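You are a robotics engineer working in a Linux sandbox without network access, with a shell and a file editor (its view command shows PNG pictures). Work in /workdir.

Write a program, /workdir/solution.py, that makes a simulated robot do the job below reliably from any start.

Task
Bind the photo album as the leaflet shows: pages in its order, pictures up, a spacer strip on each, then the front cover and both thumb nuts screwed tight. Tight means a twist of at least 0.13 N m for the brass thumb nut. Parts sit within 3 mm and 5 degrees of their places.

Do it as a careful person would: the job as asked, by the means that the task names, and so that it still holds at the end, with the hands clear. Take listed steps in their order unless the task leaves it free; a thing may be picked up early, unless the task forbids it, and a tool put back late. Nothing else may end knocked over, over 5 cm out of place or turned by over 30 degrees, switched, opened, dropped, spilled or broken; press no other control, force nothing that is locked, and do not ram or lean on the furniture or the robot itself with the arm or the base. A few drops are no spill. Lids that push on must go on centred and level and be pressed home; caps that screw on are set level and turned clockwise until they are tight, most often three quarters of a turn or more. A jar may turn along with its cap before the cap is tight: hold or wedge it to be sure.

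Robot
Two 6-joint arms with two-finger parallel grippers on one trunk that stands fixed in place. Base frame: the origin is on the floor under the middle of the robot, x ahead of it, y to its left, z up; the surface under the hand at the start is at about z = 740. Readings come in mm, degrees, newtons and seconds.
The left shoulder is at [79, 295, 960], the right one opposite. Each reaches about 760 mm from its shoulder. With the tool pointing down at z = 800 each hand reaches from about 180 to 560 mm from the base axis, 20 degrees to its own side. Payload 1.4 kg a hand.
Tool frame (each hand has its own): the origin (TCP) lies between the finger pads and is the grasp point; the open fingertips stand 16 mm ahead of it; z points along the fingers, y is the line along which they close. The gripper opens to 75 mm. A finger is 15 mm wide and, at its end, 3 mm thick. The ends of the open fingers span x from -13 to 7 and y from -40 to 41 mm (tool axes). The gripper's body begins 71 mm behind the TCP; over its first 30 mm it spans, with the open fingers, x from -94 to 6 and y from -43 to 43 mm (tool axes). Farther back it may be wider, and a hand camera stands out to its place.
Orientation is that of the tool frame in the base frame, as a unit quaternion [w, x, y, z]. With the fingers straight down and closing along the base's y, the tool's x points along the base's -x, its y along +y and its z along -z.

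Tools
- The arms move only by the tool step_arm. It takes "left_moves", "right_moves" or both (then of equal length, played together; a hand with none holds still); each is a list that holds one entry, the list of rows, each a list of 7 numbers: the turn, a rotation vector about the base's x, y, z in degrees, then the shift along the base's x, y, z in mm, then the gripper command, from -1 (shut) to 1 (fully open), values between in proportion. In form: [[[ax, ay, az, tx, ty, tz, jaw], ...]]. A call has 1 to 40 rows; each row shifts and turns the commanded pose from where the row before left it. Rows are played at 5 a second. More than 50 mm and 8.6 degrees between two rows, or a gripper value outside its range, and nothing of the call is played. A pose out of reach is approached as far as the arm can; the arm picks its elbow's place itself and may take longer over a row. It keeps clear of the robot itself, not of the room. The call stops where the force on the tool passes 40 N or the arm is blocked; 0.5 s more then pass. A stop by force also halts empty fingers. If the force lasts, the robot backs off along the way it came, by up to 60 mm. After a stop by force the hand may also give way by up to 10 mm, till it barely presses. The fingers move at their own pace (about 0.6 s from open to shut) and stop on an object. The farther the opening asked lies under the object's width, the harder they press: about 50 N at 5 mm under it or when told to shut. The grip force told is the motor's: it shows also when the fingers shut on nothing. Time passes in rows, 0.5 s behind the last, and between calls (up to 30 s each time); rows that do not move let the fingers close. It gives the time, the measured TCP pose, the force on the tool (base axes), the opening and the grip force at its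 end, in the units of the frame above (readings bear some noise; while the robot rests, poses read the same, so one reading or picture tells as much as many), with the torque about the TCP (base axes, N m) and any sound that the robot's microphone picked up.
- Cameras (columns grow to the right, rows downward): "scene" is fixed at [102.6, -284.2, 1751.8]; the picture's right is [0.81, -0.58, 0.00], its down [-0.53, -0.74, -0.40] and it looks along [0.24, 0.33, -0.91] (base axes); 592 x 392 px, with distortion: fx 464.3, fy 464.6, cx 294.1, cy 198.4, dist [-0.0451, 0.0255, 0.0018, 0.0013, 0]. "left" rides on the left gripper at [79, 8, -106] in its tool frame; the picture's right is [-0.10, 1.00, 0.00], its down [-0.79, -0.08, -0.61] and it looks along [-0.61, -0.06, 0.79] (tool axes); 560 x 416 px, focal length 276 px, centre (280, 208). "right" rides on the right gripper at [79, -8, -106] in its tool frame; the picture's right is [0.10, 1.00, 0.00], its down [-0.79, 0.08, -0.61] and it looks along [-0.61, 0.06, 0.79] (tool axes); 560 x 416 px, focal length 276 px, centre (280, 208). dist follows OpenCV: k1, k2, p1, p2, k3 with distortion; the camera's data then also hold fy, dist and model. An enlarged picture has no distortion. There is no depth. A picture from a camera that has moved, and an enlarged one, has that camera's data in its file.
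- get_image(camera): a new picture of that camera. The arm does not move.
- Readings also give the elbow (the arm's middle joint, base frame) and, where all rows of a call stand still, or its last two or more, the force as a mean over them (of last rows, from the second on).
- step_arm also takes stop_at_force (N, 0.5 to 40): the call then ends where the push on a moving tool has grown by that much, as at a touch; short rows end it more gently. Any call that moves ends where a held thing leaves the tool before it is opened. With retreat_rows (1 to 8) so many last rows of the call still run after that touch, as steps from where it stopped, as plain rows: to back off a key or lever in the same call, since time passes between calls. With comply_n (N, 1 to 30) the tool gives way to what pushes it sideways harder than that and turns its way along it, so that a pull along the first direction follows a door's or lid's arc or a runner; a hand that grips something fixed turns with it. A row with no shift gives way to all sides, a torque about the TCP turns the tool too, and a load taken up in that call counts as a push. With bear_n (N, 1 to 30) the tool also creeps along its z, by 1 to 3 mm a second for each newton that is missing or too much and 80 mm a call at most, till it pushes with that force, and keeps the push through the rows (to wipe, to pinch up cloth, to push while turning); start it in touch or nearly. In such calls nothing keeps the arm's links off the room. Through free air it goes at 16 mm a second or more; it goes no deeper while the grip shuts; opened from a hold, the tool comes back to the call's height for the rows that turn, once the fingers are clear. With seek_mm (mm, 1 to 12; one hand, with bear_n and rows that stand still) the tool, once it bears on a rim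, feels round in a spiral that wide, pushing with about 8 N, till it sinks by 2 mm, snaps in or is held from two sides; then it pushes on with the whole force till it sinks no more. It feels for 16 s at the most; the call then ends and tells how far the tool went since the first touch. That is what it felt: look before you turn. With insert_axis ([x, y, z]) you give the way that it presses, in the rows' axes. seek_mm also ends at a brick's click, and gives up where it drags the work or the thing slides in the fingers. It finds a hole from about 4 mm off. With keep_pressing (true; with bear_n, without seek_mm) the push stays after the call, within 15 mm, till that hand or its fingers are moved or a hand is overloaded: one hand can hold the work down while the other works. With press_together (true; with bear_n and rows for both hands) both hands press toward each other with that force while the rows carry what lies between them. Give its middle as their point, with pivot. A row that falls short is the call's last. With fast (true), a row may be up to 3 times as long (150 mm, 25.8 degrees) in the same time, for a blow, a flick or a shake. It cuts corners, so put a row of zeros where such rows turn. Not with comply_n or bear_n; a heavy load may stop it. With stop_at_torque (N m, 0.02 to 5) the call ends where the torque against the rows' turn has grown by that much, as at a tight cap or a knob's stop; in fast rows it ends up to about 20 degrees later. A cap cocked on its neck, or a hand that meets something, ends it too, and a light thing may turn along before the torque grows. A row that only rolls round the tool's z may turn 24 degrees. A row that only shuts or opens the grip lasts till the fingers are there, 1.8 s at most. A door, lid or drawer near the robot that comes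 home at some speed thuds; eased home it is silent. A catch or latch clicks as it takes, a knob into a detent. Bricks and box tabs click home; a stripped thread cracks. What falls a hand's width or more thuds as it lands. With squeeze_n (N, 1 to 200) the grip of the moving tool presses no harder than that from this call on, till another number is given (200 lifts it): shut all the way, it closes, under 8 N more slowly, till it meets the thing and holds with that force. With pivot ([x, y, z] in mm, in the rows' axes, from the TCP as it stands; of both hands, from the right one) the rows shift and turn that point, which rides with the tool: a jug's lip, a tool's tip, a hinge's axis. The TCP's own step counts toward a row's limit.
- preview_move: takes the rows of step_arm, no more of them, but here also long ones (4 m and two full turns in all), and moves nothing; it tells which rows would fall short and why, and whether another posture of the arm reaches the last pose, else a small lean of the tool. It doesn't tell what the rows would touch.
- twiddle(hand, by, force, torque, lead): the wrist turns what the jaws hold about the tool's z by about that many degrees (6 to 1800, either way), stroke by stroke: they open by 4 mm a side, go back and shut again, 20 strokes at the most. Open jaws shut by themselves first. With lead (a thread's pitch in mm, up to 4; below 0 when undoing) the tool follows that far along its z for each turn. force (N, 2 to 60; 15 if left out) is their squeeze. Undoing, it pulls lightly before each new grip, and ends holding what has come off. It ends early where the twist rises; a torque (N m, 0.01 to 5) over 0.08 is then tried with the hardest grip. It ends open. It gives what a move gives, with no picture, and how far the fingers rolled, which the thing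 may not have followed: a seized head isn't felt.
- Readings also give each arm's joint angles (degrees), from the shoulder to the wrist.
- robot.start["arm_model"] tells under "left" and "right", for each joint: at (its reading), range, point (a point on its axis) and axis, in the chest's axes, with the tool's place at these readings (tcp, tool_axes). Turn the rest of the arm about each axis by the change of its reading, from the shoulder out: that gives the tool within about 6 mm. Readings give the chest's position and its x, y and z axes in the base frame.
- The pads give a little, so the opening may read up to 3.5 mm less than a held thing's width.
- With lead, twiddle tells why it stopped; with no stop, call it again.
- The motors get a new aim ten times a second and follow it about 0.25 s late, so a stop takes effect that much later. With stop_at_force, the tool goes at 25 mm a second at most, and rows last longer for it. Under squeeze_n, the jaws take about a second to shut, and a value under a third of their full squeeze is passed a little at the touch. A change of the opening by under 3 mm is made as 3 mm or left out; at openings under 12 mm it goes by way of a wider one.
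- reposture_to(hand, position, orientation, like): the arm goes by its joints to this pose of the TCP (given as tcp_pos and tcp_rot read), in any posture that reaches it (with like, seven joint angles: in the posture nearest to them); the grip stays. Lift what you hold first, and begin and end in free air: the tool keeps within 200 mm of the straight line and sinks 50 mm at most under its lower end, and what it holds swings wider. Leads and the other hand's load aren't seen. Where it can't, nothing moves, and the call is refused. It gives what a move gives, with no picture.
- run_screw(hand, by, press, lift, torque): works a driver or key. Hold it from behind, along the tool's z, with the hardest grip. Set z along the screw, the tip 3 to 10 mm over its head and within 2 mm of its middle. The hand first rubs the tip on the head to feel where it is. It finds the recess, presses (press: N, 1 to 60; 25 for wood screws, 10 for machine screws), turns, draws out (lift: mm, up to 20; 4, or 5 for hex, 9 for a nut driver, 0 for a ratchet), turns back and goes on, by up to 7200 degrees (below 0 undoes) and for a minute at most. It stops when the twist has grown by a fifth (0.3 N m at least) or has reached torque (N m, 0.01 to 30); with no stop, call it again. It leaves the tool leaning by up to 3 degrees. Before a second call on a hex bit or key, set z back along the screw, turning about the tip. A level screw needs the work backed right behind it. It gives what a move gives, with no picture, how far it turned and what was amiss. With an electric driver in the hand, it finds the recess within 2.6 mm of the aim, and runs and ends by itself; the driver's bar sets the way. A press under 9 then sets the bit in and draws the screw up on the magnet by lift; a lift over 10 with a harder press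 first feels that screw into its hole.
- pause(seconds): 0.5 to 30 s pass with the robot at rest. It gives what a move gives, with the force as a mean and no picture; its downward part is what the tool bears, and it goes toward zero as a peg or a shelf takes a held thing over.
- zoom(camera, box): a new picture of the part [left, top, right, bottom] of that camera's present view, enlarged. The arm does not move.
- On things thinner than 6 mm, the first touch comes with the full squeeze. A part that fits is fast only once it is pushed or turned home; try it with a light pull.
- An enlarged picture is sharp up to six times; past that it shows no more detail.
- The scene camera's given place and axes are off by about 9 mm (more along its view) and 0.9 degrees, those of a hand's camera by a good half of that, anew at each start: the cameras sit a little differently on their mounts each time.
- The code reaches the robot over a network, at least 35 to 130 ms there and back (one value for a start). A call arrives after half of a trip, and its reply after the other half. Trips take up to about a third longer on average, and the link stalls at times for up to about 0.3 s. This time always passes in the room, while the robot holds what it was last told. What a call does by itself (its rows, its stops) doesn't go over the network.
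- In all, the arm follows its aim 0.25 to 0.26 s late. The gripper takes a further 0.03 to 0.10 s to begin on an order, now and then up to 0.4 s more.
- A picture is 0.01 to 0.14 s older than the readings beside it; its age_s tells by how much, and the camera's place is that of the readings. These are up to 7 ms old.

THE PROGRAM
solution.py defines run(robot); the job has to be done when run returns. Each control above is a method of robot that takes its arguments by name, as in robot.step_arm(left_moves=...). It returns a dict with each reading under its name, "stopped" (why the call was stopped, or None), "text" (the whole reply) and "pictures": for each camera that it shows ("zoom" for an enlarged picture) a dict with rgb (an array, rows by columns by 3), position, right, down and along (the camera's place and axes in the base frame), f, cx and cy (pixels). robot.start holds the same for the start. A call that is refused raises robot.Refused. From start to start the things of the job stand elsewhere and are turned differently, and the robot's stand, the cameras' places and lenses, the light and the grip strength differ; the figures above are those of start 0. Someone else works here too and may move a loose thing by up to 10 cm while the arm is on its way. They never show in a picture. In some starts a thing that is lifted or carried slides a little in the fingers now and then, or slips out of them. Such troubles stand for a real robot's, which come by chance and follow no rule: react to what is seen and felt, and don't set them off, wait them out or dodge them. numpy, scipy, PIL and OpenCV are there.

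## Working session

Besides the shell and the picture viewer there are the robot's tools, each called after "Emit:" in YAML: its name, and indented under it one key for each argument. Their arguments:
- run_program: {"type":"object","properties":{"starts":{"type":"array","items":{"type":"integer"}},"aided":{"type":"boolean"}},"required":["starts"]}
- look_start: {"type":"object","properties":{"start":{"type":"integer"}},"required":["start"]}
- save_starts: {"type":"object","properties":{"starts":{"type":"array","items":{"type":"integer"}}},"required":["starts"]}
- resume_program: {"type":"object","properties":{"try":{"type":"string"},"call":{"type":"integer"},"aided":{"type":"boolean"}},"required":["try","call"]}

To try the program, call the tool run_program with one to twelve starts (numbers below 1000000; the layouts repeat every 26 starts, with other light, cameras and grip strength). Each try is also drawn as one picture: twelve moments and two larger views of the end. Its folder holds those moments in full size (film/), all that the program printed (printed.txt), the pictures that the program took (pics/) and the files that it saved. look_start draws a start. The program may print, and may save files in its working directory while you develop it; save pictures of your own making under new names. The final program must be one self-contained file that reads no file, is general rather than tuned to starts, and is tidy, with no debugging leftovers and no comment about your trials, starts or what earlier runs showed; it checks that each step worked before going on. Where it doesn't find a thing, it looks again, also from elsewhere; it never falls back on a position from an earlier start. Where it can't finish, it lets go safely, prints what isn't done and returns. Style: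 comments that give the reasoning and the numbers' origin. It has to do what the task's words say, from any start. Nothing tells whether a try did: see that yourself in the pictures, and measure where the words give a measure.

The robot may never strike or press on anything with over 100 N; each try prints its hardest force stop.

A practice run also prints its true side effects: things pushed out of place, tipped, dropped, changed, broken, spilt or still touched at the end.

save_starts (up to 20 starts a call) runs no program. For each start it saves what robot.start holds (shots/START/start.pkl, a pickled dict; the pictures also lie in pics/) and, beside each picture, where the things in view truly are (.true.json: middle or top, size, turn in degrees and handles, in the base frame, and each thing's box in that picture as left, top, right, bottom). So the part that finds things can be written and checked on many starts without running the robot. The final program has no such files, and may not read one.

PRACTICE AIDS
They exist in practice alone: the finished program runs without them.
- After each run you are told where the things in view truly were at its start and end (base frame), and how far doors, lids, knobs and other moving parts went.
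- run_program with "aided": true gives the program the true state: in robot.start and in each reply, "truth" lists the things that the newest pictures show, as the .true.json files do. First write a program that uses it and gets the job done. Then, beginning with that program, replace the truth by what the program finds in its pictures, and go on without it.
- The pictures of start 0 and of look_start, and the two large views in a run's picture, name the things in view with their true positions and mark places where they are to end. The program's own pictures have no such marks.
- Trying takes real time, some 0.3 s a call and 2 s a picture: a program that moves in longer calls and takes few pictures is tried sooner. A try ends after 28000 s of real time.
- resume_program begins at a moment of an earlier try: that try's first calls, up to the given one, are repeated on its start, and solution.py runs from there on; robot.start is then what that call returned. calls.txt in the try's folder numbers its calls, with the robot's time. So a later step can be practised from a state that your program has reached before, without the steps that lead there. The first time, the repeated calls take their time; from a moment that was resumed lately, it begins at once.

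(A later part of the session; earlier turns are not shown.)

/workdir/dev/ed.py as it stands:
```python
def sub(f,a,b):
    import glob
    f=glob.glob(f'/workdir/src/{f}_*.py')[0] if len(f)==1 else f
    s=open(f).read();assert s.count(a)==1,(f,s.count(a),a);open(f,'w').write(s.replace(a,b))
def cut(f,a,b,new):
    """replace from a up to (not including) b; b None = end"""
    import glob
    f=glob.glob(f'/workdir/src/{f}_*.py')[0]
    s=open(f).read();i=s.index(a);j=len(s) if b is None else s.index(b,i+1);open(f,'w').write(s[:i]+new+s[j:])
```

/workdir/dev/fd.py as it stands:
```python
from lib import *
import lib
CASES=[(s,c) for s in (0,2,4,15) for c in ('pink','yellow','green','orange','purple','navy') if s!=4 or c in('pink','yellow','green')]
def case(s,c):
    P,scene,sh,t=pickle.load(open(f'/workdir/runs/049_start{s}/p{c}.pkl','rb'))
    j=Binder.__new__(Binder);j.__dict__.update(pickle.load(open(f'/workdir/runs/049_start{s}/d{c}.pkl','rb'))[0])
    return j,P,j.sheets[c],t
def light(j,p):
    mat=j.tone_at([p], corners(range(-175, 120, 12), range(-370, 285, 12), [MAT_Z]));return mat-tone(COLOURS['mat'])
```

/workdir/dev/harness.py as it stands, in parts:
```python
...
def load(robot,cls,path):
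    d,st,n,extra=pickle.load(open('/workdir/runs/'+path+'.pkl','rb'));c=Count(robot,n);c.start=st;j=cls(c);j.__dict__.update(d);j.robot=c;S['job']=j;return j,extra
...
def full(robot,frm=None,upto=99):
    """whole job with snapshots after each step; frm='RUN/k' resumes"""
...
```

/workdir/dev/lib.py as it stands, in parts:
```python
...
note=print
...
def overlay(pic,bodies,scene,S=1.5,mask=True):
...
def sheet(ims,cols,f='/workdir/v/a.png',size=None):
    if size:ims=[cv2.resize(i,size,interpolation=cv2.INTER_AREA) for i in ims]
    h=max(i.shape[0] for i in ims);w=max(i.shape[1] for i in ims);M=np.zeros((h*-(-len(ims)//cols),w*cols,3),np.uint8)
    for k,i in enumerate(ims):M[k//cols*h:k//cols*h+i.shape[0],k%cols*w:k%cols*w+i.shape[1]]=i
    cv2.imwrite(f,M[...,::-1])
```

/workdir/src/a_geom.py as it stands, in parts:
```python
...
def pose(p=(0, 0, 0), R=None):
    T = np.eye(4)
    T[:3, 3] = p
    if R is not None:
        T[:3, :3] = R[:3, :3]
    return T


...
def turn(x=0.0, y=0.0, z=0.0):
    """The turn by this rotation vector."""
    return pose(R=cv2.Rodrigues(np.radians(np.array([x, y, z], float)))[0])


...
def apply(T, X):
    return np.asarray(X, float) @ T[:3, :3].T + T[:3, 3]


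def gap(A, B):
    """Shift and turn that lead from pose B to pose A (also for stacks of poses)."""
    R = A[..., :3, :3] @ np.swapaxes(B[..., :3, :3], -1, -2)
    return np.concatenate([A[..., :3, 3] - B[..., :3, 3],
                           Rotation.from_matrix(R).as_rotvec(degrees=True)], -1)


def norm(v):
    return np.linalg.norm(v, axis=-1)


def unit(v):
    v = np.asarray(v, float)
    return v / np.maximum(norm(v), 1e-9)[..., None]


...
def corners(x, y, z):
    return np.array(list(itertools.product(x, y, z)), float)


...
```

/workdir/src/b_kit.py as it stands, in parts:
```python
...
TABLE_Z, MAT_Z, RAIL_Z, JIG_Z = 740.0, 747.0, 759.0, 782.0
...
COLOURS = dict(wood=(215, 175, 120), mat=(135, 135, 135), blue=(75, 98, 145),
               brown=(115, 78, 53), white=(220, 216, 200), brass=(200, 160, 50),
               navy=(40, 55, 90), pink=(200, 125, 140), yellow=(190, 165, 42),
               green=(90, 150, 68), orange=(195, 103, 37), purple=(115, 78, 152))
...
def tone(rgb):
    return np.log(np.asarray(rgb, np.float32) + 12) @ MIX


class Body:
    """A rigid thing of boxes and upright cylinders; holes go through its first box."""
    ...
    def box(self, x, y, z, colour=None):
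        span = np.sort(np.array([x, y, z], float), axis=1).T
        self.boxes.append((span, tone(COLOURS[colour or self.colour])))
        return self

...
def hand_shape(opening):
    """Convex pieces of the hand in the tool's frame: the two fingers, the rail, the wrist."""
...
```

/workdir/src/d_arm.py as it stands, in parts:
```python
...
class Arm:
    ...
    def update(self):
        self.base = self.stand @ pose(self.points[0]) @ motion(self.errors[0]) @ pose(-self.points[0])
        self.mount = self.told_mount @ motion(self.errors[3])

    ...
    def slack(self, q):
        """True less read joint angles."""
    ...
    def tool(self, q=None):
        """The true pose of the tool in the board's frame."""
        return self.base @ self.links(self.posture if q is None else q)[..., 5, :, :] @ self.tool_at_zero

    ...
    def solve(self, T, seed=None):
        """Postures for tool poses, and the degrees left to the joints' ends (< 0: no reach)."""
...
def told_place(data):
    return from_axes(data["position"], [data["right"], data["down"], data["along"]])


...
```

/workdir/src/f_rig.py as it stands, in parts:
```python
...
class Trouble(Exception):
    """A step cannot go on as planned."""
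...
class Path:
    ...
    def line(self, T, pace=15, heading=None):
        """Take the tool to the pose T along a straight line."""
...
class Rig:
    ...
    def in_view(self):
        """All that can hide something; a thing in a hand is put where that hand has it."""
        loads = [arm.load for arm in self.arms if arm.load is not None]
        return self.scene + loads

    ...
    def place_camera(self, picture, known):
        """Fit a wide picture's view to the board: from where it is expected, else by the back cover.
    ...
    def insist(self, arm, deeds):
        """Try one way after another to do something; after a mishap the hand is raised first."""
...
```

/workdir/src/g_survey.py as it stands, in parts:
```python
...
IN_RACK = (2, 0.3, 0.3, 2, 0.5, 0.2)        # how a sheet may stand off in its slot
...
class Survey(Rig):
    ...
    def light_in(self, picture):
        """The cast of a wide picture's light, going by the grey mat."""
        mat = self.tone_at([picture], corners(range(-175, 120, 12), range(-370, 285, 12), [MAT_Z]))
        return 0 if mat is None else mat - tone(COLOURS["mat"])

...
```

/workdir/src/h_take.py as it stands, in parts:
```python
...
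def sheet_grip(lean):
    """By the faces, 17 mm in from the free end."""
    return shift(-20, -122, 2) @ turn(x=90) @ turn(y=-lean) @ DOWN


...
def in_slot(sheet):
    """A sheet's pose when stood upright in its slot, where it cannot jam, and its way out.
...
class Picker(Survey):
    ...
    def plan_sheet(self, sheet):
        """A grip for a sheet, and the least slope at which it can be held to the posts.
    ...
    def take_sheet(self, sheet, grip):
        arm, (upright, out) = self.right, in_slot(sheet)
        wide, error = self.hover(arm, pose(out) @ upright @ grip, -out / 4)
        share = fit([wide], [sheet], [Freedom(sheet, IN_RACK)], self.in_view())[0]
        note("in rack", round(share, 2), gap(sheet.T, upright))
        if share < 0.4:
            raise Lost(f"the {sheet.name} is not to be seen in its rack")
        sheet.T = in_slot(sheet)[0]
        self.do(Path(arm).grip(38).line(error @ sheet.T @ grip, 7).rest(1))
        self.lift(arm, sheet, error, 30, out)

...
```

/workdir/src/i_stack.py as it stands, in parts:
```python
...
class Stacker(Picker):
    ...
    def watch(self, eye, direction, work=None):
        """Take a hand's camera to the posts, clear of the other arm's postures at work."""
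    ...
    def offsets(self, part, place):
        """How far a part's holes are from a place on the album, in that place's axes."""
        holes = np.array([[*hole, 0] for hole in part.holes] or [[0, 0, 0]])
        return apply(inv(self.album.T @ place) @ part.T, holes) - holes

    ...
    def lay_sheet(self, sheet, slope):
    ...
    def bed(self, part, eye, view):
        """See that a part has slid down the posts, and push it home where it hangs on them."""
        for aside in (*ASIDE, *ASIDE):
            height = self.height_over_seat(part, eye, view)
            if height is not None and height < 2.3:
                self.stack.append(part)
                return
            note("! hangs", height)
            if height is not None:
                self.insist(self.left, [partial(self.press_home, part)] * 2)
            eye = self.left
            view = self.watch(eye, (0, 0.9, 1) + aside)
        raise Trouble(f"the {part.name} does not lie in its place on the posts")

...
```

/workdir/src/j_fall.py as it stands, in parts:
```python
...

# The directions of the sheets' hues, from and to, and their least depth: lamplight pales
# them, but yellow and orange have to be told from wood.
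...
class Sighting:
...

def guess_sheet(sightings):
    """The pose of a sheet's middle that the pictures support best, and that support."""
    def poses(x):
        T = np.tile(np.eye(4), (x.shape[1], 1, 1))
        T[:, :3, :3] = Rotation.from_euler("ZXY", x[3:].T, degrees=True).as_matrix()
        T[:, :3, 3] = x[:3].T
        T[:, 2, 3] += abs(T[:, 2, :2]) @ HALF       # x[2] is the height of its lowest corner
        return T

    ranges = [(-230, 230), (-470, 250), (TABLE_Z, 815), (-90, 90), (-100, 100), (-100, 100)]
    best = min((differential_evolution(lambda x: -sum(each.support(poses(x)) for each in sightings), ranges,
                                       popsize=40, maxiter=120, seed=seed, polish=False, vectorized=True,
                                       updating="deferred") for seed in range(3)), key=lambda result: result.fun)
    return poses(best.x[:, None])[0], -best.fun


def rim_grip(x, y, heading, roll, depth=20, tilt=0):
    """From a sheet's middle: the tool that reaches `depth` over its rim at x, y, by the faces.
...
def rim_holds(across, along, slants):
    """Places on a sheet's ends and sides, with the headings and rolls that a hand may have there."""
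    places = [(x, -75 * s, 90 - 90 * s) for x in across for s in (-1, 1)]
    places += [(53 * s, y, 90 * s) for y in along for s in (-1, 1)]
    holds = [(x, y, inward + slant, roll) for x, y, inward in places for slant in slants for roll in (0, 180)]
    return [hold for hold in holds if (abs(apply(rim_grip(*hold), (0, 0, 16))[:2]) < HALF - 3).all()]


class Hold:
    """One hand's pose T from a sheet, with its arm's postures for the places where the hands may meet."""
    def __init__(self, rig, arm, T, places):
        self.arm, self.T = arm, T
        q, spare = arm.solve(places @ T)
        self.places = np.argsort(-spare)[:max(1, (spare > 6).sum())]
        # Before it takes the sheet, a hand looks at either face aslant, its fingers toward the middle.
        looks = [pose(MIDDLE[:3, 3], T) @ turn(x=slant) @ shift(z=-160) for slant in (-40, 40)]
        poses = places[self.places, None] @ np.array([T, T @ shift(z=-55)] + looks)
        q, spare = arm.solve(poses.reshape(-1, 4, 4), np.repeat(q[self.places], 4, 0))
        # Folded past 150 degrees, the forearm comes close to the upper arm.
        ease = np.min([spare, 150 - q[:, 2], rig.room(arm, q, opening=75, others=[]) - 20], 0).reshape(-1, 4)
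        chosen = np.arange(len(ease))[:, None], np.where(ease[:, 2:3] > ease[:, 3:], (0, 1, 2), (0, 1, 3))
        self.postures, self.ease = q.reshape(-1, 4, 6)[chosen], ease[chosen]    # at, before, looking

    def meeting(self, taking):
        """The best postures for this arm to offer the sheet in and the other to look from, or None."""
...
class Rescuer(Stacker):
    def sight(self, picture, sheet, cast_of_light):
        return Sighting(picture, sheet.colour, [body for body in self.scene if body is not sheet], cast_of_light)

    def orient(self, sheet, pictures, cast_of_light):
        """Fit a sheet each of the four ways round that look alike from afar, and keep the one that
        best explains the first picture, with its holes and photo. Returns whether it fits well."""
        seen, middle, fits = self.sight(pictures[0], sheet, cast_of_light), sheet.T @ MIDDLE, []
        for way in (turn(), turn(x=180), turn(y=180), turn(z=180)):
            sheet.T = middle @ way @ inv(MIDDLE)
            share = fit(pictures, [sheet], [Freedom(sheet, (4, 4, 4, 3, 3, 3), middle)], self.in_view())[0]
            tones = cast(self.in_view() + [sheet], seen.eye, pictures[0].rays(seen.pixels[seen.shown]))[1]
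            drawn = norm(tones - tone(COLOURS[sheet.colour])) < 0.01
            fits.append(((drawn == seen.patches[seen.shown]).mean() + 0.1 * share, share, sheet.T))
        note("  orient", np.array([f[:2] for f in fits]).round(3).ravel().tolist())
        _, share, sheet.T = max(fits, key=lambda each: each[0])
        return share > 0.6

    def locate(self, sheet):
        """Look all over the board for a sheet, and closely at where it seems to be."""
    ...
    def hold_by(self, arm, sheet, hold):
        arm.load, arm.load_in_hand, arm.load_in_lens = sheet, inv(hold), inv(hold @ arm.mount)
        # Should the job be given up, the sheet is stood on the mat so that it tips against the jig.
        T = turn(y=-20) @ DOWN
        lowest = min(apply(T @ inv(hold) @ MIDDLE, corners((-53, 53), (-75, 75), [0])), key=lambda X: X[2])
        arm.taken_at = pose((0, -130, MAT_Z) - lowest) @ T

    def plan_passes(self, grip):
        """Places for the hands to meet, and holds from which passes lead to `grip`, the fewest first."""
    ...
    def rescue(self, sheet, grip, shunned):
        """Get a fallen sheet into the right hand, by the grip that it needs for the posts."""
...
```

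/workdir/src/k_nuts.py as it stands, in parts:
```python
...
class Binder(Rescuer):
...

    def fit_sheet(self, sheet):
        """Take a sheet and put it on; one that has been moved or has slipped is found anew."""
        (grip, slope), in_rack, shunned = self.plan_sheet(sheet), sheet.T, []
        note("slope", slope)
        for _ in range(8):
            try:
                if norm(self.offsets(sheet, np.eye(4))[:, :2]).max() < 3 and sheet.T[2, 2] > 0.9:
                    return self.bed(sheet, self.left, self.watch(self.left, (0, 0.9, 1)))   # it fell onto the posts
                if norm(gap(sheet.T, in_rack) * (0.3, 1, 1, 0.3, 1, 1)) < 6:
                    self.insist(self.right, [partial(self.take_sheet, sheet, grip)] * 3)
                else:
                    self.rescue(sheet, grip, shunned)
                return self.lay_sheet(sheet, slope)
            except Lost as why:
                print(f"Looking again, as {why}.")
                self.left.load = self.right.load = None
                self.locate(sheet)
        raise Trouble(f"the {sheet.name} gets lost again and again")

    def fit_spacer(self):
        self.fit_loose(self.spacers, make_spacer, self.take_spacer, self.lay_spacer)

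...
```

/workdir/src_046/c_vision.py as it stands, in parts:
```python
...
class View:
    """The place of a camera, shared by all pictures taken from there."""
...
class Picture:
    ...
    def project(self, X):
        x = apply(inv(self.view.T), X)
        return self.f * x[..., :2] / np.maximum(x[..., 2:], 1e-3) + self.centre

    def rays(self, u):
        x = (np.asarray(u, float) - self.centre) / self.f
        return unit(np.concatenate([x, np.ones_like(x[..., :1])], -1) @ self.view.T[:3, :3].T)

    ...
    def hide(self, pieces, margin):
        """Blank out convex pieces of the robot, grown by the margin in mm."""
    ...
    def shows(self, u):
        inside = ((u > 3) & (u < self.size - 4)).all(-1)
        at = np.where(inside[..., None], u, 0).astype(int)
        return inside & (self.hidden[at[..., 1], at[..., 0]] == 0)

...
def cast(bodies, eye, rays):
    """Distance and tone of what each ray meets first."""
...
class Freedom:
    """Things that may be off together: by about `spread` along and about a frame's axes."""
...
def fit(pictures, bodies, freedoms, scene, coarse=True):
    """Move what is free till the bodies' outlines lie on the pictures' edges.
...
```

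```bash
cd /workdir && cat dev/fd1.py; ls runs/050_start4/pics/*.png | xargs -n1 basename | tr '\n' ' ' | sed 's/.png//g' | cut -c1-1500; echo; ls runs/050_start2/pics/*.png | xargs -n1 basename | tr '\n' ' '| sed 's/.png//g'; grep -E "SNAP|truth" runs/050_start4/log.txt runs/050_start2/log.txt | cut -d: -f2 | tr '\n' ';'
```

```text
from fd import *
from multiprocessing import Pool
A={0:(435,45),2:(535,45),4:(485,45),15:(485,95)}
def one(sc):
    s,c=sc;j,P,sh,t=case(s,c);t0=time.time()
    S=[Sighting(p,c,j.scene,light(j,p)) for p in P];T,sup=guess_sheet(S);sh.T=T@inv(MIDDLE)
    each=np.array([x.support(T[None])[0] for x in S])
    print(s,c,round(sup,2),each,(T[:3,3]+(*A[s],0)-t['centre']).round(),round(np.degrees(np.arccos(abs(T[2,2])))),min(t['tilt'],180-t['tilt']),round(time.time()-t0,1),flush=True)
    return overlay(P[each.argmax()],[sh],j.scene,1)[:300]
if __name__=='__main__':
    import os;print(os.cpu_count())
    with Pool(2) as p:ims=p.map(one,CASES)
    sheet(ims,4,size=(374,200))
000_left 000_right 000_scene 003_left 007_left 011_left 012_zoom 013_zoom 014_zoom 015_zoom 016_zoom 017_zoom 021_left 025_left 026_zoom 030_left 034_left 035_zoom 036_zoom 040_right 044_right 048_right 052_right 056_right 060_right 064_left 065_zoom 068_right 076_scene 080_right 083_right 088_left 092_left 096_right 100_right 101_zoom 105_right 109_right 110_zoom 114_left 118_right 119_zoom 123_right 127_right 128_zoom 129_scene 134_right 141_scene 144_right 147_right 151_right 152_zoom 155_left 159_right 160_zoom 163_left 167_right 168_zoom 171_right 178_scene 182_right 189_scene 192_right 195_right 198_right 199_zoom 203_left 206_right 207_zoom 211_left 214_right 215_zoom 218_right 222_right 223_zoom 227_right 231_right 232_zoom 235_left 240_right 241_zoom 244_right 247_right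 248_zoom 250_scene 254_right 260_scene 263_right 266_right 269_left 272_left 276_right 280_right 283_left 286_right 290_left 291_zoom 292_scene 296_right 302_scene 305_right 308_right 311_left 314_left 315_zoom 321_right 325_scene 329_zoom 336_scene 340_zoom 349_left 350_zoom 352_zoom 354_zoom 356_zoom 358_zoom 360_zoom 362_zoom 364_zoom 366_left 373_left 374_zoom 375_zoom 377_left 384_left 385_zoom 386_zoom 388_left 394_left 395_zoom 396_zoom 399_left 405_left 406_zoom 407_zoom 409_left 416_left 417_zoom 418_zoom 420_left 426_left 427_zoom 428_zoom 430_left 437_left 438_zoom 439_zoom 441_left 447_left 448_zoom 449_scene 453_right 459_scene 462_right 465_right 468_right 469_zoom 473_right 477_scene 47

000_left 000_right 000_scene 004_left 007_left 011_left 012_zoom 013_zoom 014_zoom 015_zoom 016_zoom 017_zoom 021_left 025_left 029_left 033_left 034_zoom 035_zoom 039_right 043_right 047_right 051_right 055_right 059_right 063_left 064_zoom 068_right 076_scene 079_right 083_right 087_right 088_zoom 089_scene 094_right 101_scene 104_right 107_right 111_right 112_zoom 118_left 123_scene 124_scene truth [[519.0, -216.0, 826.0], 90.0, 93];SNAP dpink 60;truth [[392.0, -121.0, 767.0], -98.0, 13];SNAP dyellow 111;truth [[530.0, -240.0, 818.0], 90.0, 109];SNAP dgreen 154;truth [[525.0, -19.0, 787.0], 88.0, 180];SNAP dorange 219;truth [[498.0, -7.0, 792.0], -86.0, 0];SNAP dpurple 259;SNAP p281 281;SNAP p291 291;truth [[408.0, -331.0, 762.0], -99.0, 15];SNAP dnavy 408;SNAP p425 425;truth [[581.0, -226.0, 791.0], -90.0, 34];SNAP dpink 59;truth [[462.0, -130.0, 768.0], -98.0, 13];SNAP dyellow 80;SNAP p99 99;
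```

```bash
cd /workdir/dev && cat > mkcases.py <<'E'
from fd import *
import json,glob,os
A={0:(435,45),2:(535,45),4:(485,45),15:(485,95)}
os.makedirs('cases',exist_ok=True)
def put(name,j,P,sh,t,s):
    j.scene=[b for b in j.scene if b is not sh]
    for p in P:p.slopes={};p.light=j.light_in(p)
    pickle.dump((P,j.scene,sh,np.array(t['centre'])-(*A[s],0),t['tilt']),open(f'cases/{name}.pkl','wb'))
for s,c in CASES:
    j,P,sh,t=case(s,c);put(f'a{s}{c}',j,P,sh,t,s)
for s,c,a,b,ce,ti in((4,'pink',77,128,[519,-216,826],93),(4,'yellow',142,177,[392,-121,767],13),(4,'green',190,249,[530,-240,818],109),(4,'orange',261,291,[525,-19,787],180),(4,'purple',303,315,[498,-7,792],0),(4,'navy',460,469,[408,-331,762],15),(2,'pink',77,88,[581,-226,791],34),(2,'yellow',102,112,[462,-130,768],13)):
    j=Binder.__new__(Binder);j.__dict__.update(pickle.load(open(f'/workdir/runs/050_start{s}/d{c}.pkl','rb'))[0]);P=[]
    for f in sorted(glob.glob(f'/workdir/runs/050_start{s}/pics/*t.png')):
        n,side=os.path.basename(f)[:-4].split('_')
        if not a<=int(n)<=b:continue
        d=json.load(open(f[:-3]+'json'));d['rgb']=cv2.imread(f)[...,::-1].copy();arm=getattr(j,side)
        T=arm.base@told_place(d)@inv(arm.told_mount);e=arm.errors.copy();arm.errors[1]=0;q,sp=arm.solve(T);arm.errors=e
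        p=Picture(d,View(arm.tool(q+arm.slack(q))@arm.mount));p.hide([apply(p.view.T@inv(arm.mount),X) for X in hand_shape(75)],1)
        sh=j.place_camera(p,True);P.append(p);print(n,round(sh,2),end=' ')
    put(f'b{s}{c}',j,P,j.sheets[c],dict(centre=ce,tilt=ti),s);print()
E
python mkcases.py; ls cases | wc -l
```

```text
080 0.96 083 0.72 088 0.87 092 0.97 096 0.78 100 0.83 105 0.97 109 0.84 114 0.88 118 0.8 123 0.93 127 0.82 
144 0.88 147 0.77 151 0 155 0.82 159 0 163 0.77 167 0.93 171 0.81 
192 0.84 195 0.82 198 0.63 203 0.92 206 0.71 211 0.93 214 0.71 218 0.77 222 0.78 227 0.96 231 0.71 235 0.8 240 0.7 244 0.85 247 0.7 
263 0.79 266 0.87 269 0.71 272 0.81 276 0.75 280 0.8 283 0.89 286 0.8 290 0.79 
305 0.83 308 0.9 311 0.73 314 0.71 
462 0.74 465 0.74 468 0.71 
079 0.81 083 0.66 087 0.69 
104 0.86 107 0.79 111 0.76 
29
```

```bash
cd /workdir/dev && cat > hs.py <<'E'
from lib import *
import glob
im=np.full((800,800,3),255,np.uint8)
def px(h):return (int(400+130*h[0]),int(520-130*h[1]))
for a in range(0,360,30):
    cv2.line(im,px((0,0)),px(4*np.array([np.cos(np.radians(a)),np.sin(np.radians(a))])),(220,220,220),1)
for r in(.5,1,1.5,2,3):cv2.circle(im,px((0,0)),int(130*r),(220,220,220),1)
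PP=pickle.load(open('poses.pkl','rb'));D=[]
for f in sorted(glob.glob('cases/*.pkl')):
    P,scene,sh,c,t=pickle.load(open(f,'rb'));n=f[6:-4];s=int(''.join(x for x in n if x.isdigit()))
    if n[0]=='a' and (s,sh.colour) in PP:sh.T=PP[s,sh.colour]@inv(MIDDLE);scene=scene+[sh]
    if n=='b4orange':sh.T=pose(c)@turn(y=180)@inv(MIDDLE);scene=scene+[sh]
    for p in P:
        u=4.*np.moveaxis(np.indices((104,140))[::-1],0,-1);d,tn=cast(scene,p.view.T[:3,3],p.rays(u.reshape(-1,2)))
        H=(tone(cv2.GaussianBlur(p.rgb,(0,0),.7))-p.light)[::4,::4]
        for k in COLOURS:
            if k in('white','mat','brass'):continue
            m=((norm(tn-tone(COLOURS[k]))<.01)&(d<1e4)).reshape(104,140)&p.shows(u);m=cv2.erode(m.astype(np.uint8),np.ones((2,2)))>0
            if m.sum()>12:
                h=np.median(H[m],0);D.append((k,h));cv2.circle(im,px(h[1:]),3,COLOURS[k] if k!='wood' else (0,0,0),-1 if k not in('wood','brown','blue') else 1)
cv2.imwrite('/workdir/v/a.png',im[...,::-1])
E
python hs.py
```

```text
(no output)
```

View /workdir/v/a.png

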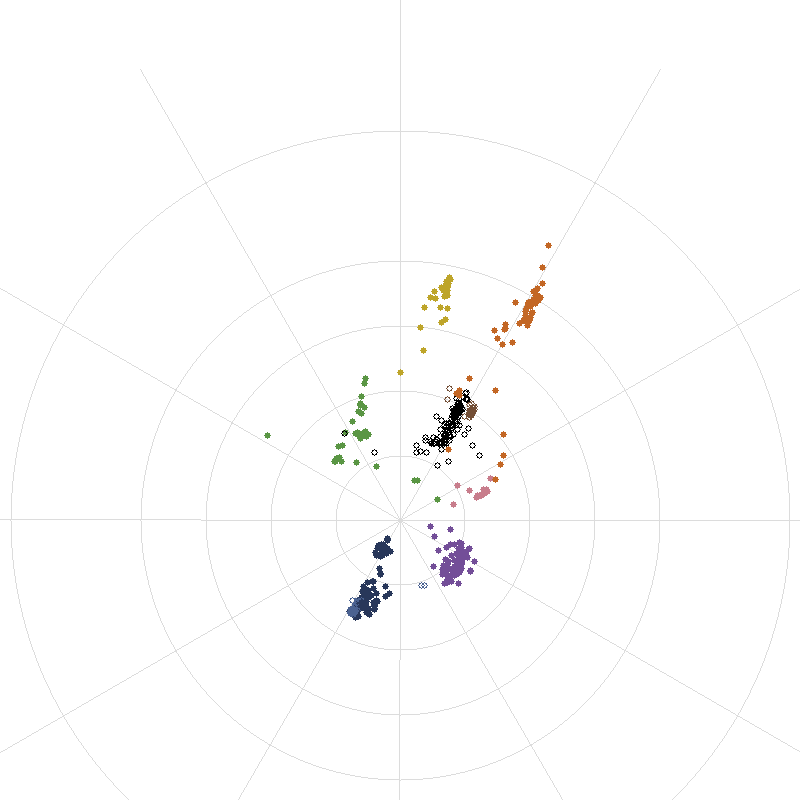

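```bash
cd /workdir/dev && python - <<'E'
from ed import *
cut('j','# The directions of the sheets','def guess_sheet','''# The directions of the sheets' hues, from and to, and their least depth, in shade and lamplight alike.
HUES = dict(pink=(-15, 42, 0.2), orange=(45, 73, 0.9), yellow=(75, 100, 1.0),
            green=(100, 175, 0.45), navy=(-145, -90, 0.18), purple=(-85, -15, 0.3))
NEAR_BOARD = Body("table", np.eye(4)).box((-260, 230), (-500, 330), (0, TABLE_Z))


def has_hue(tones, colour):
    first, last, depth = HUES[colour]
    direction = np.degrees(np.arctan2(tones[..., 2], tones[..., 1]))
    return (direction > first) & (direction < last) & (norm(tones[..., 1:]) > depth)


class Sighting:
    """What every second pixel of a picture tells about a missing sheet."""

    def __init__(self, picture, colour, scene, cast_of_light):
        self.picture, self.eye = picture, picture.view.T[:3, 3]
        self.patches = has_hue(tone(cv2.GaussianBlur(picture.rgb, (0, 0), 0.7)[::2, ::2]) - cast_of_light, colour)
        self.pixels = 2.0 * np.moveaxis(np.indices(self.patches.shape)[::-1], 0, -1)
        self.shown = picture.shows(self.pixels)
        depth, drawn = cast(scene + [NEAR_BOARD], self.eye, picture.rays(self.pixels.reshape(-1, 2)))
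        # The hue proves nothing on things that have it anyway, on photos, or far from the board.
        telling = ~has_hue(drawn, colour) & (norm(drawn - tone(COLOURS["white"])) > 0.01) & (depth < 1e4)
        self.depth, self.pro, self.contra = (image.reshape(self.shown.shape).astype(np.float32) for image in (
            depth, (self.shown & self.patches).ravel() & telling, self.shown & ~self.patches))

    def support(self, poses):
        """The area seen in its hue of a sheet at each pose, less that of its margin seen in another.

        A plain sheet that faces the camera from 330 mm counts as 1.
        """
        X = corners(np.linspace(-50, 50, 9), np.linspace(-72, 72, 12), [0])
        margin = (abs(X[:, :2]) > HALF - 4).any(1)
        X = X @ np.swapaxes(poses[:, :3, :3], 1, 2) + poses[:, None, :3, 3]
        u, far = (self.picture.project(X) / 2).astype(np.float32), norm(X - self.eye)
        pro, contra = (cv2.remap(image, u, None, cv2.INTER_LINEAR) for image in (self.pro, self.contra))
        seen = cv2.remap(self.depth, u, None, cv2.INTER_NEAREST) > far - 4
        facing = abs((poses[:, :3, 2] * (poses[:, :3, 3] - self.eye)).sum(1))
        return facing * (seen * (pro - 0.5 * margin * contra) * 330 ** 2 / far ** 3).mean(1)


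''')
E
cat > fd2.py <<'E'
from lib import *
import lib,glob,sys
from multiprocessing import Pool
cv2.setNumThreads(1)
def one(f):
    P,scene,sh,c,t=pickle.load(open(f,'rb'));t0=time.time()
    if f[6]=='b':P=P[:int(sys.argv[1])]
    j=Binder.__new__(Binder);j.scene=scene;j.arms=[];O=[]
    lib.note=lambda *a:O.append(a[1])
    S=[j.sight(p,sh,p.light) for p in P];T,sup=guess_sheet(S);sh.T=T@inv(MIDDLE)
    each=np.array([x.support(T[None])[0] for x in S]);b=[P[k] for k in np.argsort(-each)[:3]]
    tilt=lambda T:round(np.degrees(np.arccos(T[2,2])))
    ok=j.orient(sh,b,b[0].light);U=sh.T@MIDDLE
    print(f[6:-4].ljust(10),round(sup,2),(T[:3,3]-c).round(),tilt(T),'|',ok,(U[:3,3]-c).round(),tilt(U),t,np.array(O[0]),round(time.time()-t0),flush=True)
    return overlay(b[0],[sh],j.scene,1)[:300]
if __name__=='__main__':
    F=[f for f in sorted(glob.glob('cases/*.pkl')) if not sys.argv[2:] or f[6:-4] in sys.argv[2:]]
    with Pool(2) as p:ims=p.map(one,F,1)
    sheet(ims,4,size=(374,200))
E
OMP_NUM_THREADS=1 python fd2.py 9 | sed -E 's/ +/ /g; s/0\./\./g; s/\. / /g'
```

```text
a0navy 1.93 [- -2 1.] 13 | True [ 1 - -1.] 13 13 [1.02 .96 .96 .49 1.01 .94 .99 .67] 5
a0green .97 [-1 -1 1.] 1 | True [-1 -1 2.] 179 180 [.98 .23 1.09 .97 1.04 .47 1.03 .65] 6
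a0orange .59 [  1.] 36 | True [1  1.] 142 142 [.97 .53 1.04 .96 1.04 .96 .98 .58] 6
a0pink .56 [ 1  -2.] 45 | True [ 1 -1 -1.] 48 48 [1.07 .86 1.04 .79 1.06 .94 1.04 .66] 7
a0purple .38 [ 9 1 -8.] 9 | True [   -2.] 18 19 [1.08 .88 1.03 .57 1.05 .74 1.03 .44] 6
a0yellow .32 [ 1 -2 -4.] 49 | True [ 1 -1 .] 50 50 [1.07 .83 1 .46 1.06 .96 1.03 .48] 8
a15green .25 [-51 -5 -15.] 35 | False [-53 -14 -18.] 144 24 [1.01 .39 1.02 .36 1.02 .44 1.01 .35] 7
a15navy 1.17 [- 2 1.] 15 | True [-  -1.] 16 16 [1.06 .96 1.03 .7 1.06 .96 1.05 .86] 5
a15orange .04 [-177 86 86.] 48 | False [-173 86 89.] 48 22 [.93 .15 .92 .19 .91 .16 .91 .09] 4
a15pink .47 [-18 19 12.] 7 | False [-14 15 13.] 170 160 [.96 .36 .99 .41 1 .47 .96 .23] 5
a15purple .74 [-1 1 .] 20 | True [-1 - -1.] 20 21 [1.08 .93 1.01 .56 1.05 .98 1.03 .52] 5
a2green .64 [ 1 -2 .] 4 | True [  -1 2.] 174 175 [1.01 .51 1.09 .87 1.07 .72 1.02 .63] 5
a15yellow .22 [  -1 4.] 46 | True [-1  3.] 134 133 [1.05 .59 1.03 .43 1.09 .91 1.06 .7 ] 7
a2navy 2.02 [  - 2.] 13 | True [ 1 -1 -.] 167 14 [1.05 .91 1.01 .54 1.06 .93 1.02 .62] 4
a2orange .1 [-148 62 93.] 49 | False [-148 6 95.] 49 48 [.97 .3 .96 .39 .96 .28 .96 .35] 7
a2pink .95 [-3 -2 2.] 59 | True [-1 -1 2.] 122 121 [.97 .32 1.08 .83 1.07 .75 1.01 .61] 5
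a2purple 1.2 [-1 1 .] 2 | True [- -1 -.] 2 2 [1.09 .98 1.03 .76 1.05 .98 1.04 .62] 5
a2yellow .0 [233 396 839.] 72 | False [233 396 839.] 72 156 [1  1  1  1 .] 4
a4green .58 [  -1 1.] 67 | True [- -1 2.] 113 113 [1.01 .42 1.09 .93 1.06 .67 1.04 .65] 6
a4pink .59 [-1 -1 2.] 69 | True [ 1 -1 2.] 112 112 [1.02 .52 1.08 .88 1.07 .77 1.03 .61] 6
a4yellow 1.11 [  2 -1.] 27 | True [ 1 - -1.] 27 28 [1.07 .98 .98 .53 1.02 .98 1.01 .49] 6
b2pink .66 [-2 1 1.] 34 | True [- - -1.] 35 34 [1.08 .98 1.03 .84 1.05 .97 1.06 .87] 5
b2yellow .57 [-  1.] 17 | True [-  -2.] 16 13 [1.09 .98 .99 .66 1.02 .98 1.02 .59] 6
b4green 2.96 [- -1 2.] 70 | True [  -1 1.] 110 109 [.97 .38 1.09 .95 1.05 .58 .97 .36] 10
b4navy 1.18 [-1 2 1.] 13 | True [-1 1 -.] 15 15 [1.09 .98 1.03 .59 1.08 .98 1.04 .58] 4
b4orange 2.72 [-1 - -1.] 4 | True [-1  2.] 180 180 [.92 .3 1.06 .98 1 .47 .96 .62] 9
b4pink 1.6 [-1 1 -2.] 88 | True [ 1  -3.] 93 93 [.99 .39 1.07 .83 1.03 .52 1.01 .51] 11
b4purple .75 [-4 2 3.] 2 | True [-1 - 1.] 0 0 [1.09 .94 1.03 .74 1.05 .97 1.03 .54] 7
b4yellow .22 [-1  .] 14 | True [   -1.] 12 13 [1.07 .92 1.03 .58 1.06 .92 1 .29] 11
```

```bash
cd /workdir/dev && cat > fd3.py <<'E'
from lib import *
import sys
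ims=[]
for n in sys.argv[1:]:
    P,scene,sh,c,t=pickle.load(open(f'cases/{n}.pkl','rb'))
    P=[p for p in P if p.shows(p.project(c))][:2]
    print(n,c,t,len(P))
    for p in P:
        s=Sighting(p,sh.colour,scene,p.light);x,y=np.clip(p.project(c).astype(int),90,(470,326));im=p.rgb.copy();m=im.copy()
        m[cv2.resize(s.patches.astype(np.uint8),(560,416))>0]=(255,0,255);m[cv2.resize(s.pro,(560,416))>.5]=(0,255,255)
        ims+=[a[y-90:y+90,x-90:x+90] for a in(im,m)]
sheet(ims,8)
E
python fd3.py a2navy a0navy a15green a15orange a15pink a2orange a2yellow
```

```text
a2navy [ -54. -170.  772.] 14 2
a0navy [ -41. -150.  775.] 13 2
a15green [ 84.  19. 791.] 24 2
a15orange [142.  34. 772.] 22 2
a15pink [102.  -8. 769.] 160 2
a2orange [ 67.  38. 788.] 48 2
a2yellow [-402. -275.   37.] 156 2
```

View /workdir/v/a.png

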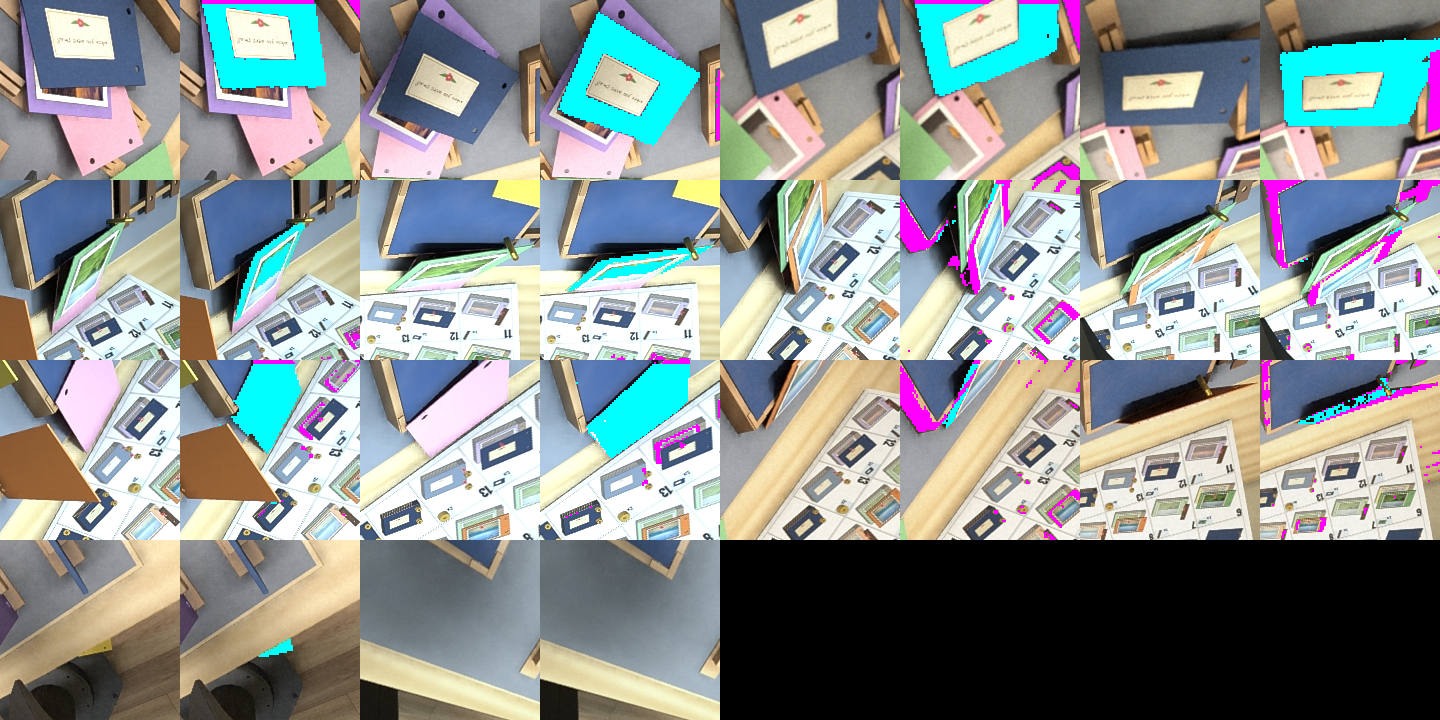

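```bash
cd /workdir/dev && python - <<'E'
from ed import *
cut('j','            tones = cast(self.in_view() + [sheet]','        note("  orient"','''            depth, drawn = cast([sheet], seen.eye, pictures[0].rays(seen.pixels[seen.shown]))
            agrees = (has_hue(drawn, sheet.colour) == seen.patches[seen.shown])[depth < np.minimum(seen.depth[seen.shown], 1e4)]
            fits.append((agrees.sum() / (len(agrees) + 1) + 0.5 * share, share, sheet.T))
''')
E
grep holds ../runs/050_start4/log.txt ../runs/050_start2/log.txt; cat > ps.py <<'E'
from lib import *
j=Binder.__new__(Binder);j.__dict__.update(pickle.load(open('/workdir/runs/050_start2/p99.pkl','rb'))[0])
giver=j.left if j.left.load else j.right;sh=giver.load;lih=giver.load_in_hand;giver.load=None
t=time.time();places,holds=j.plan_passes(sheet_grip(22));print(time.time()-t)
giver.load=sh
now=Hold(j,giver,inv(lih),places);print(giver.side,len(now.places),(now.ease[:,:2].min(1)>6).sum(),inv(lih))
for h in holds:
    if h.arm is giver:continue
    _,a,b=np.intersect1d(now.places,h.places,return_indices=True);e=np.minimum(now.ease[a,:2].min(1),h.ease[b].min(1))
    print(h.T[:3,3].round(),h.T[:3,2].round(1),h.T[2,1].round(),len(h.places),(h.ease.min(1)>6).sum(),len(a),(e>6).sum())
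E
python ps.py | sed -E 's/ +/ /g'
```

```text
../runs/050_start4/log.txt:holds 121 120
../runs/050_start4/log.txt:holds 1 120
../runs/050_start2/log.txt:holds 1 120
../runs/050_start2/log.txt:holds 1 120
../runs/050_start2/log.txt:    if self.pass_on(self.left if self.left.load else self.right, places, holds):
holds 120 120
20.965044736862183
left 89 31 [[ 0.64 0. 0.77 -49.94]
 [ 0.77 -0. -0.64 -11.57]
 [ 0. 1. -0. 1. ]
 [ 0. 0. 0. 1. ]]
[ -20. -122. 2.] [ 0.4 0.9 -0. ] 1.0 89 14 10 0
[ -31. -136. 1.] [ 0.6 0.8 -0. ] 1.0 86 12 12 0
[ 35. -136. 1.] [ 0.6 0.8 -0. ] 1.0 87 12 12 0
[ 35. -136. 1.] [ 0.6 0.8 -0. ] -1.0 95 14 21 2
[ -50. -117. 1.] [ 0.8 0.6 -0. ] -1.0 84 10 26 0
[ 50. -11. 1.] [-0.8 -0.6 -0. ] -1.0 82 5 4 0
[ 50. -66. 1.] [-0.8 -0.6 -0. ] 1.0 97 12 6 0
[ 50. -66. 1.] [-0.8 -0.6 -0. ] -1.0 94 5 5 1
[ 50. -121. 1.] [-0.8 -0.6 -0. ] 1.0 113 17 6 0
[ 50. -121. 1.] [-0.8 -0.6 -0. ] -1.0 94 9 4 2
[ -31. -136. 1.] [ 0.6 0.8 -0. ] -1.0 86 10 20 1
[-50. -62. 1.] [ 0.8 0.6 -0. ] -1.0 96 12 29 0
[ -50. -121. 1.] [ 0.8 -0.6 -0. ] 1.0 98 15 17 0
[ -33. -135. 1.] [ 0. 1. -0.] 1.0 86 6 5 0
[ -33. -135. 1.] [ 0. 1. -0.] -1.0 87 6 7 0
[-33. 7. 1.] [-0. -1. -0.] -1.0 86 10 7 1
[-49. -9. 1.] [ 1. -0. -0.] -1.0 96 7 24 0
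[-50. -7. 1.] [ 0.8 0.6 -0. ] 1.0 108 11 16 0
[-50. -7. 1.] [ 0.8 0.6 -0. ] -1.0 97 12 32 0
[-49. -64. 1.] [ 1. -0. -0.] 1.0 94 7 15 0
[-49. -64. 1.] [ 1. -0. -0.] -1.0 100 7 27 0
[ -49. -119. 1.] [ 1. -0. -0.] 1.0 92 7 13 0
[ -49. -119. 1.] [ 1. -0. -0.] -1.0 100 6 29 0
[49. -9. 1.] [-1. 0. -0.] -1.0 92 10 1 1
[ 49. -64. 1.] [-1. 0. -0.] 1.0 94 9 1 0
[ 49. -64. 1.] [-1. 0. -0.] -1.0 90 10 1 1
[ 49. -119. 1.] [-1. 0. -0.] 1.0 93 9 1 0
[ 49. -119. 1.] [-1. 0. -0.] -1.0 88 10 1 1
[-35. 8. 1.] [-0.6 -0.8 -0. ] -1.0 98 10 6 0
[33. 7. 1.] [-0. -1. -0.] -1.0 91 12 6 1
[31. 8. 1.] [-0.6 -0.8 -0. ] -1.0 85 10 5 0
[31. 8. 1.] [-0.6 -0.8 -0. ] 1.0 85 7 6 0
[ 50. -11. 1.] [-0.8 -0.6 -0. ] 1.0 79 12 6 0
[ -50. -117. 1.] [ 0.8 0.6 -0. ] 1.0 88 8 17 0
[-49. -9. 1.] [ 1. -0. -0.] 1.0 89 5 16 0
[ -50. -121. 1.] [ 0.8 -0.6 -0. ] -1.0 113 19 20 0
[ -35. -136. 1.] [-0.6 0.8 -0. ] 1.0 99 9 0 0
[ -35. -136. 1.] [-0.6 0.8 -0. ] -1.0 82 7 3 0
[ 33. -135. 1.] [ 0. 1. -0.] 1.0 83 8 5 0
[ 33. -135. 1.] [ 0. 1. -0.] -1.0 87 7 6 0
[ 31. -136. 1.] [-0.6 0.8 -0. ] 1.0 86 7 0 0
[ 31. -136. 1.] [-0.6 0.8 -0. ] -1.0 83 6 1 0
[50. -7. 1.] [-0.8 0.6 -0. ] 1.0 103 13 0 0
[50. -7. 1.] [-0.8 0.6 -0. ] -1.0 109 8 0 0
[ 50. -62. 1.] [-0.8 0.6 -0. ] 1.0 105 13 0 0
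[ 50. -62. 1.] [-0.8 0.6 -0. ] -1.0 93 6 0 0
[ 50. -117. 1.] [-0.8 0.6 -0. ] 1.0 90 11 0 0
[-33. 7. 1.] [-0. -1. -0.] 1.0 102 12 13 0
[-31. 8. 1.] [ 0.6 -0.8 -0. ] -1.0 94 9 13 0
[35. 8. 1.] [ 0.6 -0.8 -0. ] 1.0 111 6 20 0
[35. 8. 1.] [ 0.6 -0.8 -0. ] -1.0 98 11 11 0
[-50. -11. 1.] [ 0.8 -0.6 -0. ] 1.0 85 12 15 0
[-50. -66. 1.] [ 0.8 -0.6 -0. ] 1.0 92 14 16 0
[-50. -66. 1.] [ 0.8 -0.6 -0. ] -1.0 102 16 19 0
[-50. -11. 1.] [ 0.8 -0.6 -0. ] -1.0 90 11 13 0
[49. -9. 1.] [-1. 0. -0.] 1.0 94 8 2 0
[-50. -62. 1.] [ 0.8 0.6 -0. ] 1.0 100 9 17 0
[-35. 8. 1.] [-0.6 -0.8 -0. ] 1.0 96 11 8 0
[ 50. -117. 1.] [-0.8 0.6 -0. ] -1.0 81 4 0 0
[-31. 8. 1.] [ 0.6 -0.8 -0. ] 1.0 97 4 18 0
[33. 7. 1.] [-0. -1. -0.] 1.0 101 13 11 1
```

```bash
cd /workdir/dev && python - <<'E'
from ed import *
cut('h','        share = fit([wide], [sheet], [Freedom(sheet, IN_RACK)]','        sheet.T = in_slot(sheet)[0]','''        fit([wide], [sheet], [Freedom(sheet, IN_RACK)], self.in_view())
''')
cut('k','    def fit_sheet','    def fit_spacer','''    def fit_sheet(self, sheet):
        """Take a sheet and put it on; one that has slipped is found anew, wherever it fell."""
        (grip, slope), shunned = self.plan_sheet(sheet), []
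        note("slope", slope)
        for _ in range(8):
            try:
                if norm(self.offsets(sheet, np.eye(4))[:, :2]).max() < 3 and sheet.T[2, 2] > 0.9:   # on the posts
                    return self.bed(sheet, self.left, self.watch(self.left, (0, 0.9, 1)))
                if norm(gap(sheet.T, in_slot(sheet)[0])) < 9:       # upright in a rack
                    self.insist(self.right, [partial(self.take_sheet, sheet, grip)] * 3)
                else:
                    self.rescue(sheet, grip, shunned)
                return self.lay_sheet(sheet, slope)
            except Lost as why:
                print(f"Looking again, as {why}.")
                self.left.load = self.right.load = None
                self.locate(sheet)
        raise Trouble(f"the {sheet.name} gets lost again and again")

''')
sub('i','raise Trouble(f"the {part.name} does not lie in its place on the posts")','raise (Lost if height is None else Trouble)(f"the {part.name} does not lie in its place on the posts")')
sub('j','''        # Should the job be given up, the sheet is stood on the mat so that it tips against the jig.
''','''        # Should the job be given up, the sheet is set down on the free mat before the jig.
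''')
sub('j','pose((0, -130, MAT_Z) - lowest)','pose((-120, -30, MAT_Z) - lowest)')
sub('j','''        q, spare = arm.solve(places @ T)
        self.places = np.argsort(-spare)[:max(1, (spare > 6).sum())]
''','''        # The wrist cannot bend back, so only places where the hand points away from its shoulder are tried.
        tools = places @ T
        some = np.argsort((tools[:, :3, 2] * unit(apply(arm.base, arm.points[1] + (0, 0, 250)) - tools[:, :3, 3])).sum(1))[:len(places) // 3]
        q, spare = arm.solve(tools[some])
        best = np.argsort(-spare)[:max(1, (spare > 6).sum())]
        self.places = some[best]
''')
sub('j','np.repeat(q[self.places], 4, 0)','np.repeat(q[best], 4, 0)')
E
cat > ps.py <<'E'
from lib import *
j=Binder.__new__(Binder);j.__dict__.update(pickle.load(open('/workdir/runs/050_start2/p99.pkl','rb'))[0])
j.left.load=None
N=8000
places = np.tile(np.eye(4), (N, 1, 1));places[:, :3, :3] = Rotation.random(N, j.rng).as_matrix()
places[:, :3, 3] = j.rng.uniform((340, -130, 930), (620, 130, 1150), (N, 3));raw=places.copy()
places = j.left.stand @ places @ inv(MIDDLE)
t=time.time();G=Hold(j,j.right,sheet_grip(22),places);print(time.time()-t,len(G.places),(G.ease>6).sum(0),(G.ease.min(1)>6).sum())
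good=[]
for h in rim_holds((-33, 33), (55, 0, -55), (0, -35, 35)):
    H=Hold(j,j.left,MIDDLE@rim_grip(*h),places)
    k,a,b=np.intersect1d(H.places,G.places,return_indices=True);e=np.minimum(H.ease[a,:2].min(1),G.ease[b].min(1))
    if (e>6).any():m=H.meeting(G) is not None;print(h,(e>6).sum(),m,end=';');good+=list(k[e>6])*m
R=raw[good];print()
for n,v in dict(x=R[:,0,3],y=R[:,1,3],z=R[:,2,3],nx=abs(R[:,0,2]),ny=abs(R[:,1,2]),nz=abs(R[:,2,2])).items():print(n,np.percentile(v,[5,25,50,75,95]))
E
python ps.py | sed -E 's/ +/ /g'
```

```text
0.8657763004302979 713 [403 306 172] 74
(-33, 75, 215, 180) 1 True;(-33, -75, -35, 180) 1 False;(-33, -75, 35, 0) 1 False;(33, 75, 215, 0) 1 True;(33, 75, 215, 180) 1 True;(33, -75, -35, 0) 1 False;(33, -75, -35, 180) 1 False;(33, -75, 35, 0) 2 False;(-53, 55, -90, 0) 5 True;(-53, 55, -90, 180) 3 True;(-53, 55, -125, 0) 3 True;(-53, 55, -125, 180) 1 True;(-53, 55, -55, 0) 8 False;(-53, 55, -55, 180) 3 False;(53, 55, 90, 0) 1 True;(53, 55, 90, 180) 2 True;(53, 55, 55, 0) 1 True;(53, 55, 55, 180) 1 True;(-53, 0, -90, 0) 5 False;(-53, 0, -90, 180) 3 False;(-53, 0, -125, 0) 3 False;(-53, 0, -125, 180) 2 True;(-53, 0, -55, 0) 6 False;(-53, 0, -55, 180) 3 False;(53, 0, 90, 0) 1 True;(53, 0, 90, 180) 2 True;(53, 0, 55, 0) 1 False;(53, 0, 55, 180) 1 False;(53, 0, 125, 180) 1 True;(-53, -55, -90, 0) 5 False;(-53, -55, -90, 180) 2 False;(-53, -55, -125, 0) 3 False;(-53, -55, -125, 180) 2 False;(-53, -55, -55, 0) 2 False;(-53, -55, -55, 180) 1 False;(53, -55, 90, 0) 1 True;(53, -55, 90, 180) 2 True;(53, -55, 55, 0) 1 False;(53, -55, 55, 180) 2 False;(53, -55, 125, 180) 1 True;
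x [363.43 481.28 522.5 573.36 609.91]
y [-95.46 -71.78 -4.6 78.06 119.18]
z [ 972.77 990.58 1016.72 1062.15 1081.3 ]
nx [0.05 0.07 0.55 0.7 0.99]
ny [0.05 0.1 0.18 0.33 0.36]
nz [0.06 0.65 0.76 0.98 0.99]
```

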